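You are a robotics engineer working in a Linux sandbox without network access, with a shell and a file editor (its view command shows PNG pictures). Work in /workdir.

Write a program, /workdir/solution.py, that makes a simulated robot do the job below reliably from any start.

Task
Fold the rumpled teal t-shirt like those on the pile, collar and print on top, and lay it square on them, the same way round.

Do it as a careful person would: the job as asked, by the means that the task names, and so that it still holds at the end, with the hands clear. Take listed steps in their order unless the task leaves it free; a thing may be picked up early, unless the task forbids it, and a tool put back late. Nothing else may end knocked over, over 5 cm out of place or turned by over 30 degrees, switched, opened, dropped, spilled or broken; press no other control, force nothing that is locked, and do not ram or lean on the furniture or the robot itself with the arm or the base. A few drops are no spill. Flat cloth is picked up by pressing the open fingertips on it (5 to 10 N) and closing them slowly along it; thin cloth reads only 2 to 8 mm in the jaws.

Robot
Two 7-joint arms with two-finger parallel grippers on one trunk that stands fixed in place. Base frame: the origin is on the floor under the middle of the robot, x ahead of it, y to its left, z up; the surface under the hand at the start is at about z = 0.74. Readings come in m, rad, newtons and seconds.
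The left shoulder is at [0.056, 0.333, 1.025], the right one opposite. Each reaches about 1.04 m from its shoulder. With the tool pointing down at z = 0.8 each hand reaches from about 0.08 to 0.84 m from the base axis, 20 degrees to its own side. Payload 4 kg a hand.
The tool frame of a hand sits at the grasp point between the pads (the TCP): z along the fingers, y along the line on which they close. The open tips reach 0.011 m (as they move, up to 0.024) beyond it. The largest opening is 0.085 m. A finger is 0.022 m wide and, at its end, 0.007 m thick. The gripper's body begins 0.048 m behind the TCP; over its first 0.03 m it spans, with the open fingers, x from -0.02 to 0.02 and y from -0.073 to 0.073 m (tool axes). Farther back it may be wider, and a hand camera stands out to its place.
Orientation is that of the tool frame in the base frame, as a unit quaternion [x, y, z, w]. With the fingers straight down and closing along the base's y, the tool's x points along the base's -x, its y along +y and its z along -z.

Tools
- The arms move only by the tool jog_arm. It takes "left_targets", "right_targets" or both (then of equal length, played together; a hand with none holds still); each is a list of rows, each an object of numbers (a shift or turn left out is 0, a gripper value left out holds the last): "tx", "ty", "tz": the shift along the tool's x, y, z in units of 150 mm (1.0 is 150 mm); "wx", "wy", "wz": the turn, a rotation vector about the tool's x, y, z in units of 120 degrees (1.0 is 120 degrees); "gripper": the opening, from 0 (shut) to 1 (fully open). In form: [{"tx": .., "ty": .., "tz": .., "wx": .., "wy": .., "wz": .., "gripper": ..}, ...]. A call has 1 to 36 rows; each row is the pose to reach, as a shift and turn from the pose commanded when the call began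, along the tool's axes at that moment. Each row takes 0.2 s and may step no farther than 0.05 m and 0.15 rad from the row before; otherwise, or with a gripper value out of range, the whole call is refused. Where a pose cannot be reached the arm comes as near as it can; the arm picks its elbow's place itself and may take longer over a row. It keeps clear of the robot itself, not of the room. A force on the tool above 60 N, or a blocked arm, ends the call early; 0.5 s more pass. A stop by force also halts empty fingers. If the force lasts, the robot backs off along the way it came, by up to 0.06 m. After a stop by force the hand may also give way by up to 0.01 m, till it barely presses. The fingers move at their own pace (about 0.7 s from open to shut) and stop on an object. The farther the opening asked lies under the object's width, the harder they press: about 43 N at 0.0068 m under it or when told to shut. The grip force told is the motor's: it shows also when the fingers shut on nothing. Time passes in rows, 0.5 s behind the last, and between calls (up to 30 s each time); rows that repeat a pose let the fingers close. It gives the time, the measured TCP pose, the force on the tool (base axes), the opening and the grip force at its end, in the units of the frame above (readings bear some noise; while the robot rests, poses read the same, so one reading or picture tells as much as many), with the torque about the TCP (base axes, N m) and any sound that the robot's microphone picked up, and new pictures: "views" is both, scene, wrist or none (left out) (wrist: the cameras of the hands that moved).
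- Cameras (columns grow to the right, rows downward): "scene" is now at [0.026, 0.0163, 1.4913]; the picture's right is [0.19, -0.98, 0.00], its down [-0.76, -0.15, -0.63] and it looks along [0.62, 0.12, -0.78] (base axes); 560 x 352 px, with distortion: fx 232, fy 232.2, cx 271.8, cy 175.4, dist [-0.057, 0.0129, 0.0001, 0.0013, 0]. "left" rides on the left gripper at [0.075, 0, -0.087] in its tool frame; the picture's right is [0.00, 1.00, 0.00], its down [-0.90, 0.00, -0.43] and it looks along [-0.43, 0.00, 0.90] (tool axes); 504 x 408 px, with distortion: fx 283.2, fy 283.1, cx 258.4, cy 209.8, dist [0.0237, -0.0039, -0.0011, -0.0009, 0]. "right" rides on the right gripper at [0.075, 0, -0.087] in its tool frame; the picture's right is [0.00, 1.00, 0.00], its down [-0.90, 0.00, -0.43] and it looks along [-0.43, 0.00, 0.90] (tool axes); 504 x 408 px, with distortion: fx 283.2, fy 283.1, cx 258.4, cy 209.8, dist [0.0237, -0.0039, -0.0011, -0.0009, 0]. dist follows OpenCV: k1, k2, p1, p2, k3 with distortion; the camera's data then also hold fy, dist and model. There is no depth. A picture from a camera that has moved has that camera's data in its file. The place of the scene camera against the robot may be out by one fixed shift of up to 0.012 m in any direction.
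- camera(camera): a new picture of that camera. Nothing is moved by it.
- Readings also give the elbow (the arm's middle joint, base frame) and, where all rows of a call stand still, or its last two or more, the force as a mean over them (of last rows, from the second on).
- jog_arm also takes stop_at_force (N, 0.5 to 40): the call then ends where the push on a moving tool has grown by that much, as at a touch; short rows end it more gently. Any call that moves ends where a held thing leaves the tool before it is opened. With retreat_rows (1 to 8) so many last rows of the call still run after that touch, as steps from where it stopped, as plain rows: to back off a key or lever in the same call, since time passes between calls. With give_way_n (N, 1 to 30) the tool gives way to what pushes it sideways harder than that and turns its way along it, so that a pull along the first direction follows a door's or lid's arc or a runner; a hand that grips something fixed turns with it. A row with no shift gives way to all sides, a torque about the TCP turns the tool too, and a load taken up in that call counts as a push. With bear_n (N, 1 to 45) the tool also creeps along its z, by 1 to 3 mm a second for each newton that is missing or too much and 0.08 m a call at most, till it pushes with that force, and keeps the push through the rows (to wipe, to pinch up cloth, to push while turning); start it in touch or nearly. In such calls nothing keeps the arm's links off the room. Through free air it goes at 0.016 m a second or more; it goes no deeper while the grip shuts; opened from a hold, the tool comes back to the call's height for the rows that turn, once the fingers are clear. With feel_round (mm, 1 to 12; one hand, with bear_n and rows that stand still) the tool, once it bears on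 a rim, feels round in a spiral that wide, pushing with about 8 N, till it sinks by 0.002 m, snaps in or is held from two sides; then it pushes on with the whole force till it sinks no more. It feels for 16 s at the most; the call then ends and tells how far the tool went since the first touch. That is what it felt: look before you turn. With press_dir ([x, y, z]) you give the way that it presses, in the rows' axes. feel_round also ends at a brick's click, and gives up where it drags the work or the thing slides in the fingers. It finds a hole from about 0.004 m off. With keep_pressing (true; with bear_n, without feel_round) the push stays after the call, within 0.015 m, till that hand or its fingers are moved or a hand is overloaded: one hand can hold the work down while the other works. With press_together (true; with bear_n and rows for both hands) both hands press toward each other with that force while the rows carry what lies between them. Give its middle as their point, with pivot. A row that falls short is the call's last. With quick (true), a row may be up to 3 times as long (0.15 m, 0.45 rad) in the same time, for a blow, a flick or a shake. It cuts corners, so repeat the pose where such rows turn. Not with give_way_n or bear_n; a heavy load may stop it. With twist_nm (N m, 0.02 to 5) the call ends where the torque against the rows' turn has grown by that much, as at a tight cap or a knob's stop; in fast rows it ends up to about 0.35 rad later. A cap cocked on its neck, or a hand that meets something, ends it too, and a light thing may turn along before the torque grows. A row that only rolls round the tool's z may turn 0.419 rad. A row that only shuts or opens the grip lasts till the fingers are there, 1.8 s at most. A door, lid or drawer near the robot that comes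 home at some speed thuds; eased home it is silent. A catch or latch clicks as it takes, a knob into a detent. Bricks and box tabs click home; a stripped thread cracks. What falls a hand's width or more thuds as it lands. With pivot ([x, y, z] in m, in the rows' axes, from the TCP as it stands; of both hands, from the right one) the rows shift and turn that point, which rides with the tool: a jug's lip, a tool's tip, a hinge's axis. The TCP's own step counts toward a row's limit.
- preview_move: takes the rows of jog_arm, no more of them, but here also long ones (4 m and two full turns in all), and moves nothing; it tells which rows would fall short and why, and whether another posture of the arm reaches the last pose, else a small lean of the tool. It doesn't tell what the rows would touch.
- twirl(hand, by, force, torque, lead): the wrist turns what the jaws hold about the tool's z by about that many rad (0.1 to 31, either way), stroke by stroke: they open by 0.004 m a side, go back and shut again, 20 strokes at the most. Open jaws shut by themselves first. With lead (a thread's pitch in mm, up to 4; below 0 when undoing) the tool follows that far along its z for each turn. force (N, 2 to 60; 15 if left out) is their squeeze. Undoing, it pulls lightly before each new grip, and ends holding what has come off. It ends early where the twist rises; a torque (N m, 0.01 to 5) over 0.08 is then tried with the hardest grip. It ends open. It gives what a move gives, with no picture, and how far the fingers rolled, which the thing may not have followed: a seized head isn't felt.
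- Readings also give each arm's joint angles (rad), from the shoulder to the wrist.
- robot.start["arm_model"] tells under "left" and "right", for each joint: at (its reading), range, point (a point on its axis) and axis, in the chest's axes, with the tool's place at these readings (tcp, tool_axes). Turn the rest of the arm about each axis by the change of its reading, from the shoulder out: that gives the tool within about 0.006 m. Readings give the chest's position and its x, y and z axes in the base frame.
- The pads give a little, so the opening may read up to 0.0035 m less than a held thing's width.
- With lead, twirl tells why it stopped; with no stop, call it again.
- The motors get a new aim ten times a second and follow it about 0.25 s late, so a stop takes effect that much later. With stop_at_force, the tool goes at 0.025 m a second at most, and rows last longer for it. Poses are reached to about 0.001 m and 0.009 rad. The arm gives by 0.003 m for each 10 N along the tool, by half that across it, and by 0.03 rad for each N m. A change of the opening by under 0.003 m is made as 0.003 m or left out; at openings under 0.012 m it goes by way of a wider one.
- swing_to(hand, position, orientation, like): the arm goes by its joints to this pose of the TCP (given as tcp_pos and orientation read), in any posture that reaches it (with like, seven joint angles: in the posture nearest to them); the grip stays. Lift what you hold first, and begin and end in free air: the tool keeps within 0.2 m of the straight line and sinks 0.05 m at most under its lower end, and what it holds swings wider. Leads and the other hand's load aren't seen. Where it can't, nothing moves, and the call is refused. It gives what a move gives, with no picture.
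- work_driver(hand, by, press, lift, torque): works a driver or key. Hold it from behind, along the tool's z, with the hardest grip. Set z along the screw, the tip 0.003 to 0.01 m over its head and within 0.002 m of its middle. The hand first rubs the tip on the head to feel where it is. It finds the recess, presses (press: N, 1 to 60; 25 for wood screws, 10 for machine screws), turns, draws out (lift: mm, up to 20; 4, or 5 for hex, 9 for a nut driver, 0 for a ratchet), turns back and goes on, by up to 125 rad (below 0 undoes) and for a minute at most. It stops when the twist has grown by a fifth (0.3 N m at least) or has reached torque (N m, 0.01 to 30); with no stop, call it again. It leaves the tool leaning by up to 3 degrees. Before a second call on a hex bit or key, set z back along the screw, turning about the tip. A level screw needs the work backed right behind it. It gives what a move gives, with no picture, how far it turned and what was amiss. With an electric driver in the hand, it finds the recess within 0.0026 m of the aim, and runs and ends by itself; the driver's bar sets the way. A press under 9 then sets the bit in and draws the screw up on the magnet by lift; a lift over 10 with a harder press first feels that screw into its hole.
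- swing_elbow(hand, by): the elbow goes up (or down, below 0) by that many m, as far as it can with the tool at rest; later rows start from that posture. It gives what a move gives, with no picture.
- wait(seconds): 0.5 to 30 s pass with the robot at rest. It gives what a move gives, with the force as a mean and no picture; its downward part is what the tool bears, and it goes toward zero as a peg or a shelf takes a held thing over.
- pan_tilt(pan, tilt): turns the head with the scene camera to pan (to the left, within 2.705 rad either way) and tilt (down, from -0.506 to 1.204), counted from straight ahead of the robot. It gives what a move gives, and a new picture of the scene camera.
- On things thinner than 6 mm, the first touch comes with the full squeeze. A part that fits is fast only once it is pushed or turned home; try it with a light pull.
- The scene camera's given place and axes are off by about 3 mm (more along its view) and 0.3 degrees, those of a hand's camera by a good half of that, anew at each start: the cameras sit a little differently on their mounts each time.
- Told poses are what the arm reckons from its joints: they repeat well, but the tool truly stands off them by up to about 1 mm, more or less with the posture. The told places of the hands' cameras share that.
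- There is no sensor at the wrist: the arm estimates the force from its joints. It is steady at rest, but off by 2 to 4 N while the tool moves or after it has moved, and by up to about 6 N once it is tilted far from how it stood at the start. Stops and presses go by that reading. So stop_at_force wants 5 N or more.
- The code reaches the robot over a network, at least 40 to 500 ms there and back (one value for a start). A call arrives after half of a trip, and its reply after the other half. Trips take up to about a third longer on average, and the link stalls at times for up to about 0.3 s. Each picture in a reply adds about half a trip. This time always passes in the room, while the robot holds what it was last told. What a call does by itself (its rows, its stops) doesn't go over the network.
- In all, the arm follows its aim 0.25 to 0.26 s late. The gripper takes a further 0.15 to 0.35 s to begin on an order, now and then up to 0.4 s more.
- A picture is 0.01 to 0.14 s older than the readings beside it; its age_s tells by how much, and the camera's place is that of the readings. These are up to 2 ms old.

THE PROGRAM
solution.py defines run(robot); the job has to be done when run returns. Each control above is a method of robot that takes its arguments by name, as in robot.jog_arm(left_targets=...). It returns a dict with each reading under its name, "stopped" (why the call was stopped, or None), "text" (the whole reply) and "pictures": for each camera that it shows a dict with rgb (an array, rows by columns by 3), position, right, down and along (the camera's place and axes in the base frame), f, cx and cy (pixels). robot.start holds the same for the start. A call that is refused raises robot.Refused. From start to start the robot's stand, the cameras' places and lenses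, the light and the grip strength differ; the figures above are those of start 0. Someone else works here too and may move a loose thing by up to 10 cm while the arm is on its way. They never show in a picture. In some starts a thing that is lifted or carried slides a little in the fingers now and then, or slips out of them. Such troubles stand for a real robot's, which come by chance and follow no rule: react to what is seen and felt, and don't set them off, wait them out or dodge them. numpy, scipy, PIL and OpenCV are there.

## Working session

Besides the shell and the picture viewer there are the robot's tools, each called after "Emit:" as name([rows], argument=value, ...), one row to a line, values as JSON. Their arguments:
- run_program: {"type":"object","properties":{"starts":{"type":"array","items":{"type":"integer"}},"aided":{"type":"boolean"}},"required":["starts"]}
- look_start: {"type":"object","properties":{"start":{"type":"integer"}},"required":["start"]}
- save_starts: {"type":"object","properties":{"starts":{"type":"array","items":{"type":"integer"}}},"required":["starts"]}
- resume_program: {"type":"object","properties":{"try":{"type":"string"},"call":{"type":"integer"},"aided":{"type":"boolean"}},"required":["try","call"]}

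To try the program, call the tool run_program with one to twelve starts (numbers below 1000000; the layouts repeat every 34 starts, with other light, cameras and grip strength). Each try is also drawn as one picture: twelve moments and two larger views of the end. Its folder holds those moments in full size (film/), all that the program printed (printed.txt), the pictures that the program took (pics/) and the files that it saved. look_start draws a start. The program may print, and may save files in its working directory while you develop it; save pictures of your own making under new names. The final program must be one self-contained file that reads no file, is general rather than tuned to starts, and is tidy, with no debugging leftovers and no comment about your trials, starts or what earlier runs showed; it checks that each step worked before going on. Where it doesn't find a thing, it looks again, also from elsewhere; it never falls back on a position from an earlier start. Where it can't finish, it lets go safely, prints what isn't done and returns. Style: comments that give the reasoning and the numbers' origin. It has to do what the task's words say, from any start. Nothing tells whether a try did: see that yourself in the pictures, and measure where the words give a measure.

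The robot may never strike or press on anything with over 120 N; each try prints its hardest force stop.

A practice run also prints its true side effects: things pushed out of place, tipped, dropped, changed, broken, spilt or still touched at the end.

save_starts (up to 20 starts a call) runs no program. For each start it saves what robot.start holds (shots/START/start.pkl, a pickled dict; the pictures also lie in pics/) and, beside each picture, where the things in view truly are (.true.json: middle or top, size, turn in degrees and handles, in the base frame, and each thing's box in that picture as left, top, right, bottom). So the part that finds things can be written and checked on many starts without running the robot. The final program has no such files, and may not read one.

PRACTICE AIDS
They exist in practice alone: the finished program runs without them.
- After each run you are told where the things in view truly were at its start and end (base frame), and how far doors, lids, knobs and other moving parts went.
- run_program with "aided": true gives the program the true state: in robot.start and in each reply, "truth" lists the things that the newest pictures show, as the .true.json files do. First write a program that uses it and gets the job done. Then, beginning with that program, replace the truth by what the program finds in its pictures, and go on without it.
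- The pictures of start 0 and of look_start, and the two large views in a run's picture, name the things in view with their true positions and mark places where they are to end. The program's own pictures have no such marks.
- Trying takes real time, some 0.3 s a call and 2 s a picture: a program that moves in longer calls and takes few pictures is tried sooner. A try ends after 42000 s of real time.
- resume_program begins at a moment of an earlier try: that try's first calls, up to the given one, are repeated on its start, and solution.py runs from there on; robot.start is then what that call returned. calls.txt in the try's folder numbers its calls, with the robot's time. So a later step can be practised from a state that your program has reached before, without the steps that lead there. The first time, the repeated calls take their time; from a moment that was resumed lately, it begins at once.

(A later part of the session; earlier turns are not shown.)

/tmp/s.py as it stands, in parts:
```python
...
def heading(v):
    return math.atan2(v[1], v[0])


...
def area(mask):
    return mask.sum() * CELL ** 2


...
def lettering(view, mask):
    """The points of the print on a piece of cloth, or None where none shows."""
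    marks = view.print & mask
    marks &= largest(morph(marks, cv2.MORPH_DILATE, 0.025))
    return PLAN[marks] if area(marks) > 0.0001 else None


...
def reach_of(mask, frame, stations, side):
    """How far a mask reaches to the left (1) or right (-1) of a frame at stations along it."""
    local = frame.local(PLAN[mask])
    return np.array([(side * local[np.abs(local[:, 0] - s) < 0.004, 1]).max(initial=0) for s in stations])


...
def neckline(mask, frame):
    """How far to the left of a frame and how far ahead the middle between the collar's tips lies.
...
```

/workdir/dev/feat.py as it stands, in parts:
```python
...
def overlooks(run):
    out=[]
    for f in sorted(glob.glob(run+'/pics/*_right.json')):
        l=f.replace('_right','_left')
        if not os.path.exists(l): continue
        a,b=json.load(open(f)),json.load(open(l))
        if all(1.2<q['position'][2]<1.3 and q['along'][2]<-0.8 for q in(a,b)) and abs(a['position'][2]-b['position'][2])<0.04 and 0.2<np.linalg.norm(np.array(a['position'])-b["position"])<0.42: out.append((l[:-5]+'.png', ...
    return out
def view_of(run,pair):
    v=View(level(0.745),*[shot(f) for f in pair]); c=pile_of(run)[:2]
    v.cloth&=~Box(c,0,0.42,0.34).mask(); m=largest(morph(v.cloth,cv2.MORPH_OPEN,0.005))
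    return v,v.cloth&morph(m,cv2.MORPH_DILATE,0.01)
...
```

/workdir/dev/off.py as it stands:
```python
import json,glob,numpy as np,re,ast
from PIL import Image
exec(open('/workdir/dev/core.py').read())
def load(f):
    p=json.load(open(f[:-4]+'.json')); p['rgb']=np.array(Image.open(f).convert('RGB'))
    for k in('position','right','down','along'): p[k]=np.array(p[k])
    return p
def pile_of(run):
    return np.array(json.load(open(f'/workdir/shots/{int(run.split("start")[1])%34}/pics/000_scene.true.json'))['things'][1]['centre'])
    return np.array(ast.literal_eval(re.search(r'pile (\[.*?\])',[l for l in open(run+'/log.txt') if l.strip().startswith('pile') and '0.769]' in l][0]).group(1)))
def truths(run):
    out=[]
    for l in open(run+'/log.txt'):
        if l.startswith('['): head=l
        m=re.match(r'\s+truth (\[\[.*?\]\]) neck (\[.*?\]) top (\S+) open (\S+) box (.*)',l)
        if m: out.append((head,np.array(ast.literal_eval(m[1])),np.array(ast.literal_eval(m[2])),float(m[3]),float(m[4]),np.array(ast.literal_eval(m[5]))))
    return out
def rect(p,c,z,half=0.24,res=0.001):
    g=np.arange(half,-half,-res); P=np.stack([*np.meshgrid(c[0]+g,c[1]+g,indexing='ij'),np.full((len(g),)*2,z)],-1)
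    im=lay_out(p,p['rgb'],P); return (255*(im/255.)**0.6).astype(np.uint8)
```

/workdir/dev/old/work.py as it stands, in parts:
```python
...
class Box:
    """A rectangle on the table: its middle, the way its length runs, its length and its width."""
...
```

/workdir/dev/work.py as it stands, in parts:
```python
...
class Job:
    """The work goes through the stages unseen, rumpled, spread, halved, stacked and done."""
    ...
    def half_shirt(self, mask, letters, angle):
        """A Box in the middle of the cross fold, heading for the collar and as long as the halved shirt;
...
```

View /workdir/dev/t.png

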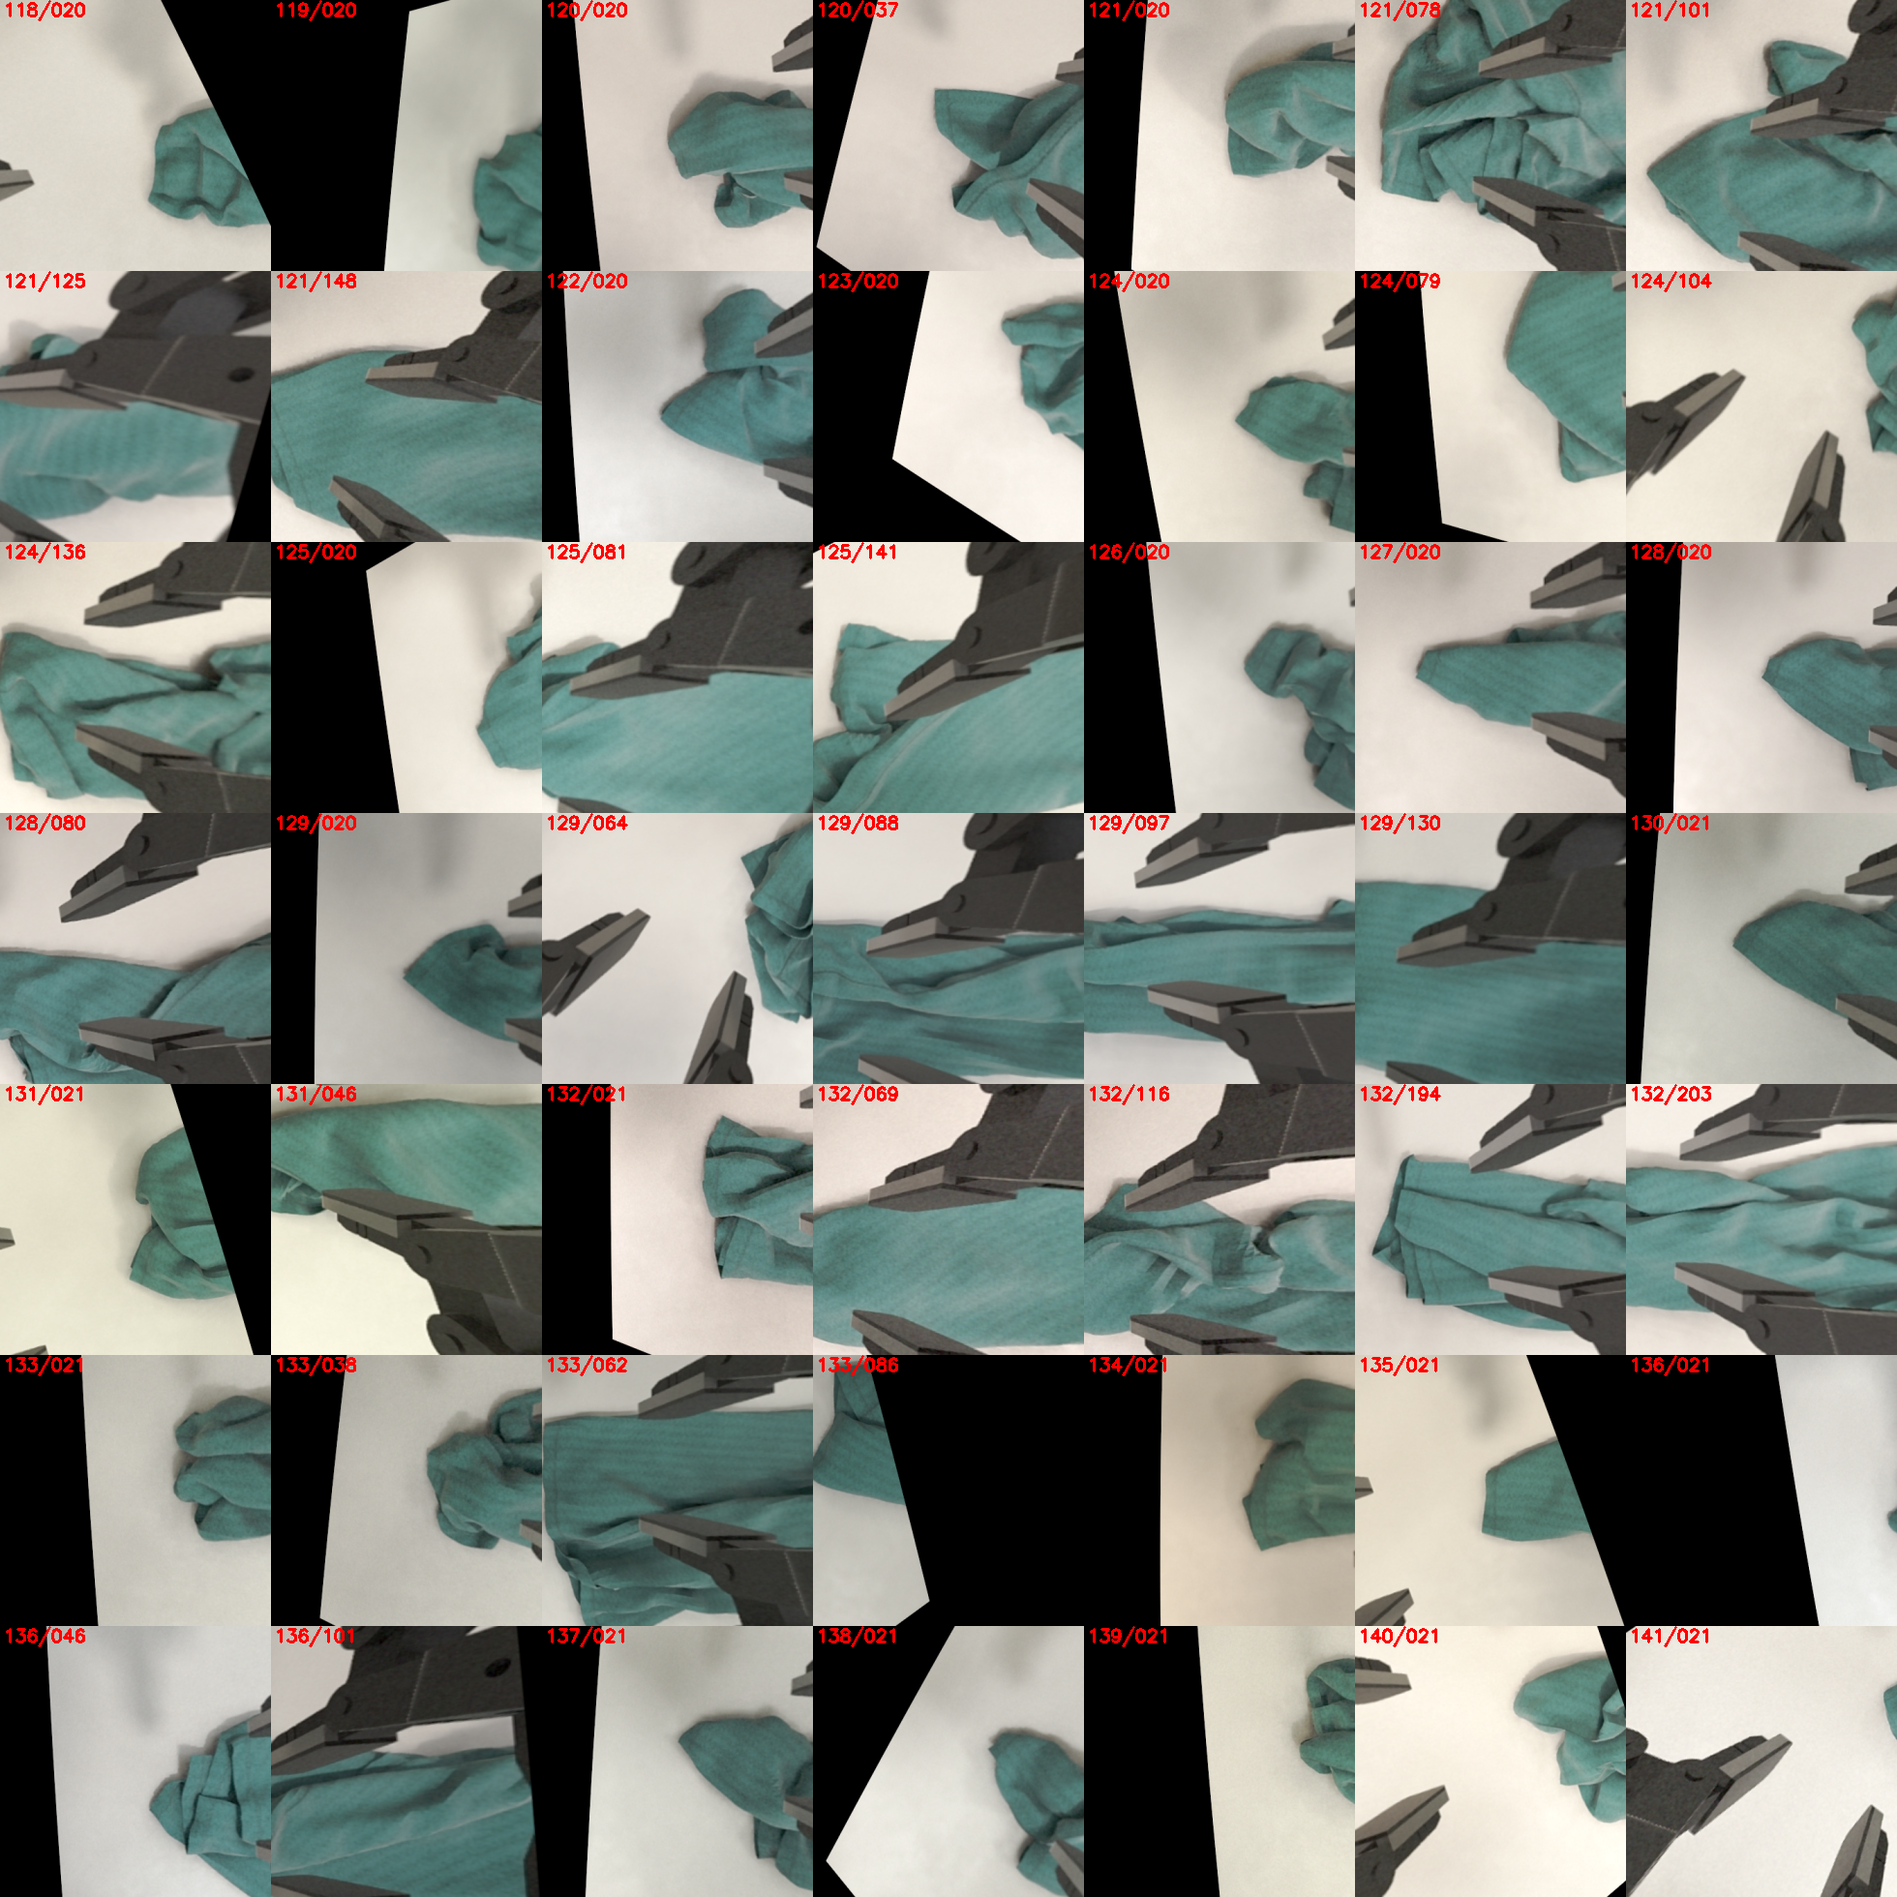

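```bash
cd /workdir/dev; cat > g5.py <<'E'
from feat import *
exec(open('work.py').read())
import pickle
prof=[]
for run in sorted(glob.glob('/workdir/runs/01[456]_start*')):
    O=overlooks(run); j=Job.__new__(Job); j.pile=Box(pile_of(run)[:2],0,0.358,0.284); j.print_to_fold=0.165
    for k,pair in enumerate(O):
        a,b=load(pair[0]),load(pair[1]); yaw=heading(-a['down'])
        if not(k and abs(yaw-math.pi/2)<0.5): continue
        v,m=view_of(run,pair); P=lettering(v,m)
        if P is None or area(m)>0.2 or abs(np.linalg.eigh(np.cov(P.T))[1][0,1])<0.8: continue
        half,_,_=j.half_shirt(m,P,math.pi/2); frame=Box(P.mean(0),half.angle)
        st=np.arange(-0.2,0.201,0.005); tops=reach_of(m,Box(frame.middle,frame.angle+math.pi/2),st,-1)
        aside,ahead=neckline(m,frame); i=int(round((aside+0.2)/0.005))
        print(run[-12:],round(aside,3),round(ahead,3),'prom',round(min(tops[i+14],tops[i-14])-tops[i],3),'diff',round(tops[i+14]-tops[i-14],3),'top-ahead',round(tops.max()-ahead,3))
        prof.append((run[-3:],st,tops,aside))
pickle.dump(prof,open('/tmp/prof.pkl','wb'))
im=np.full((150*7,400*5,3),255,np.uint8)
for k,(n,st,t,a) in enumerate(prof):
    o=np.array([400*(k%5)+200,150*(k//5)]); pts=(np.c_[-st*950,(0.225-t)*1200]+o).astype(np.int32)
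    cv2.polylines(im,[pts],False,(0,0,0),1); cv2.putText(im,n,tuple(o+(-190,20)),0,0.6,(255,0,0),2)
    for d in(-.07,.07): cv2.line(im,(int(o[0]-(a+d)*950),o[1]+5),(int(o[0]-(a+d)*950),o[1]+100),(255,0,0),1)
Image.fromarray(im).save('t.png')
E
python g5.py
```

```text
/014_start14 -0.005 0.197 prom 0.016 diff -0.0 top-ahead 0.0
/014_start16 0.015 0.198 prom 0.012 diff -0.001 top-ahead 0.001
/014_start26 -0.015 0.188 prom 0.006 diff 0.024 top-ahead 0.014
/014_start28 -0.06 0.167 prom 0.009 diff 0.011 top-ahead 0.007
/014_start29 -0.02 0.178 prom 0.015 diff 0.01 top-ahead 0.008
/014_start30 -0.035 0.189 prom 0.014 diff 0.011 top-ahead 0.007
/014_start31 0.0 0.184 prom 0.012 diff 0.008 top-ahead 0.007
/014_start32 0.03 0.167 prom -0.011 diff -0.011 top-ahead 0.016
/014_start34 0.035 0.2 prom 0.001 diff 0.0 top-ahead 0.0
/014_start35 0.0 0.192 prom 0.017 diff -0.0 top-ahead 0.004
015_start118 0.025 0.182 prom 0.0 diff -0.024 top-ahead 0.012
015_start119 0.005 0.196 prom 0.015 diff 0.002 top-ahead 0.001
015_start120 0.02 0.185 prom 0.014 diff -0.005 top-ahead 0.007
015_start121 0.005 0.199 prom 0.017 diff 0.003 top-ahead 0.001
015_start121 0.0 0.191 prom 0.01 diff -0.01 top-ahead 0.009
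015_start122 -0.005 0.204 prom 0.019 diff 0.002 top-ahead 0.001
015_start123 0.015 0.195 prom 0.018 diff -0.001 top-ahead 0.002
015_start124 0.0 0.194 prom 0.008 diff -0.015 top-ahead 0.007
015_start124 0.02 0.194 prom 0.013 diff -0.006 top-ahead 0.003
015_start125 0.005 0.185 prom 0.009 diff -0.011 top-ahead 0.006
015_start126 0.02 0.198 prom 0.015 diff -0.002 top-ahead 0.008
015_start127 -0.02 0.192 prom 0.018 diff 0.001 top-ahead 0.005
015_start128 -0.045 0.179 prom 0.003 diff -0.009 top-ahead 0.005
016_start130 0.005 0.18 prom 0.014 diff -0.009 top-ahead 0.004
016_start131 0.005 0.198 prom 0.018 diff 0.005 top-ahead 0.003
016_start132 -0.015 0.183 prom 0.014 diff -0.011 top-ahead 0.006
016_start133 0.01 0.195 prom 0.016 diff -0.004 top-ahead 0.006
016_start134 -0.005 0.189 prom 0.012 diff -0.011 top-ahead 0.006
016_start135 0.005 0.187 prom 0.017 diff 0.004 top-ahead 0.002
016_start136 -0.005 0.204 prom 0.021 diff -0.0 top-ahead 0.0
016_start137 -0.005 0.194 prom 0.016 diff 0.006 top-ahead 0.007
016_start138 0.005 0.198 prom 0.016 diff 0.005 top-ahead 0.003
016_start139 -0.005 0.191 prom 0.014 diff -0.001 top-ahead 0.002
016_start140 0.03 0.198 prom -0.003 diff -0.016 top-ahead 0.016
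016_start141 0.0 0.204 prom 0.012 diff -0.008 top-ahead 0.004
```

View /workdir/dev/t.png

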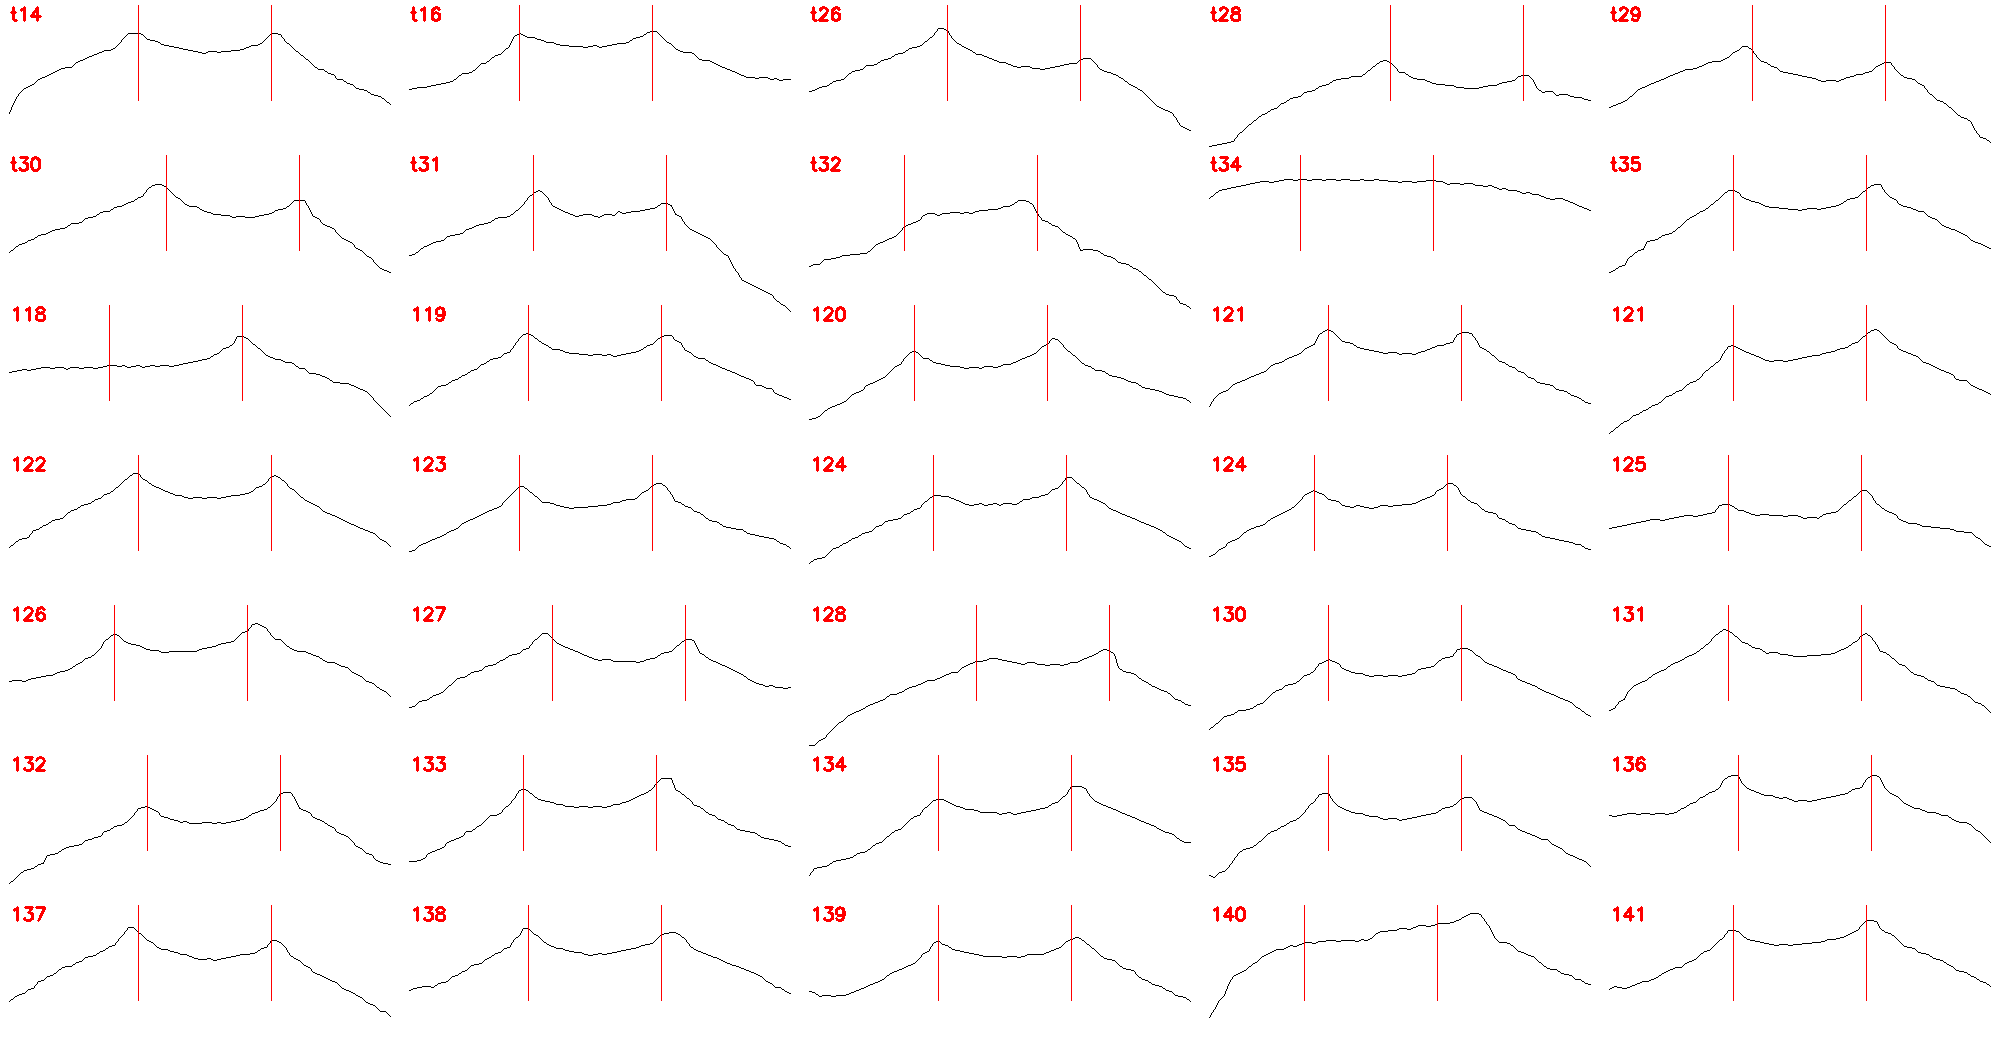

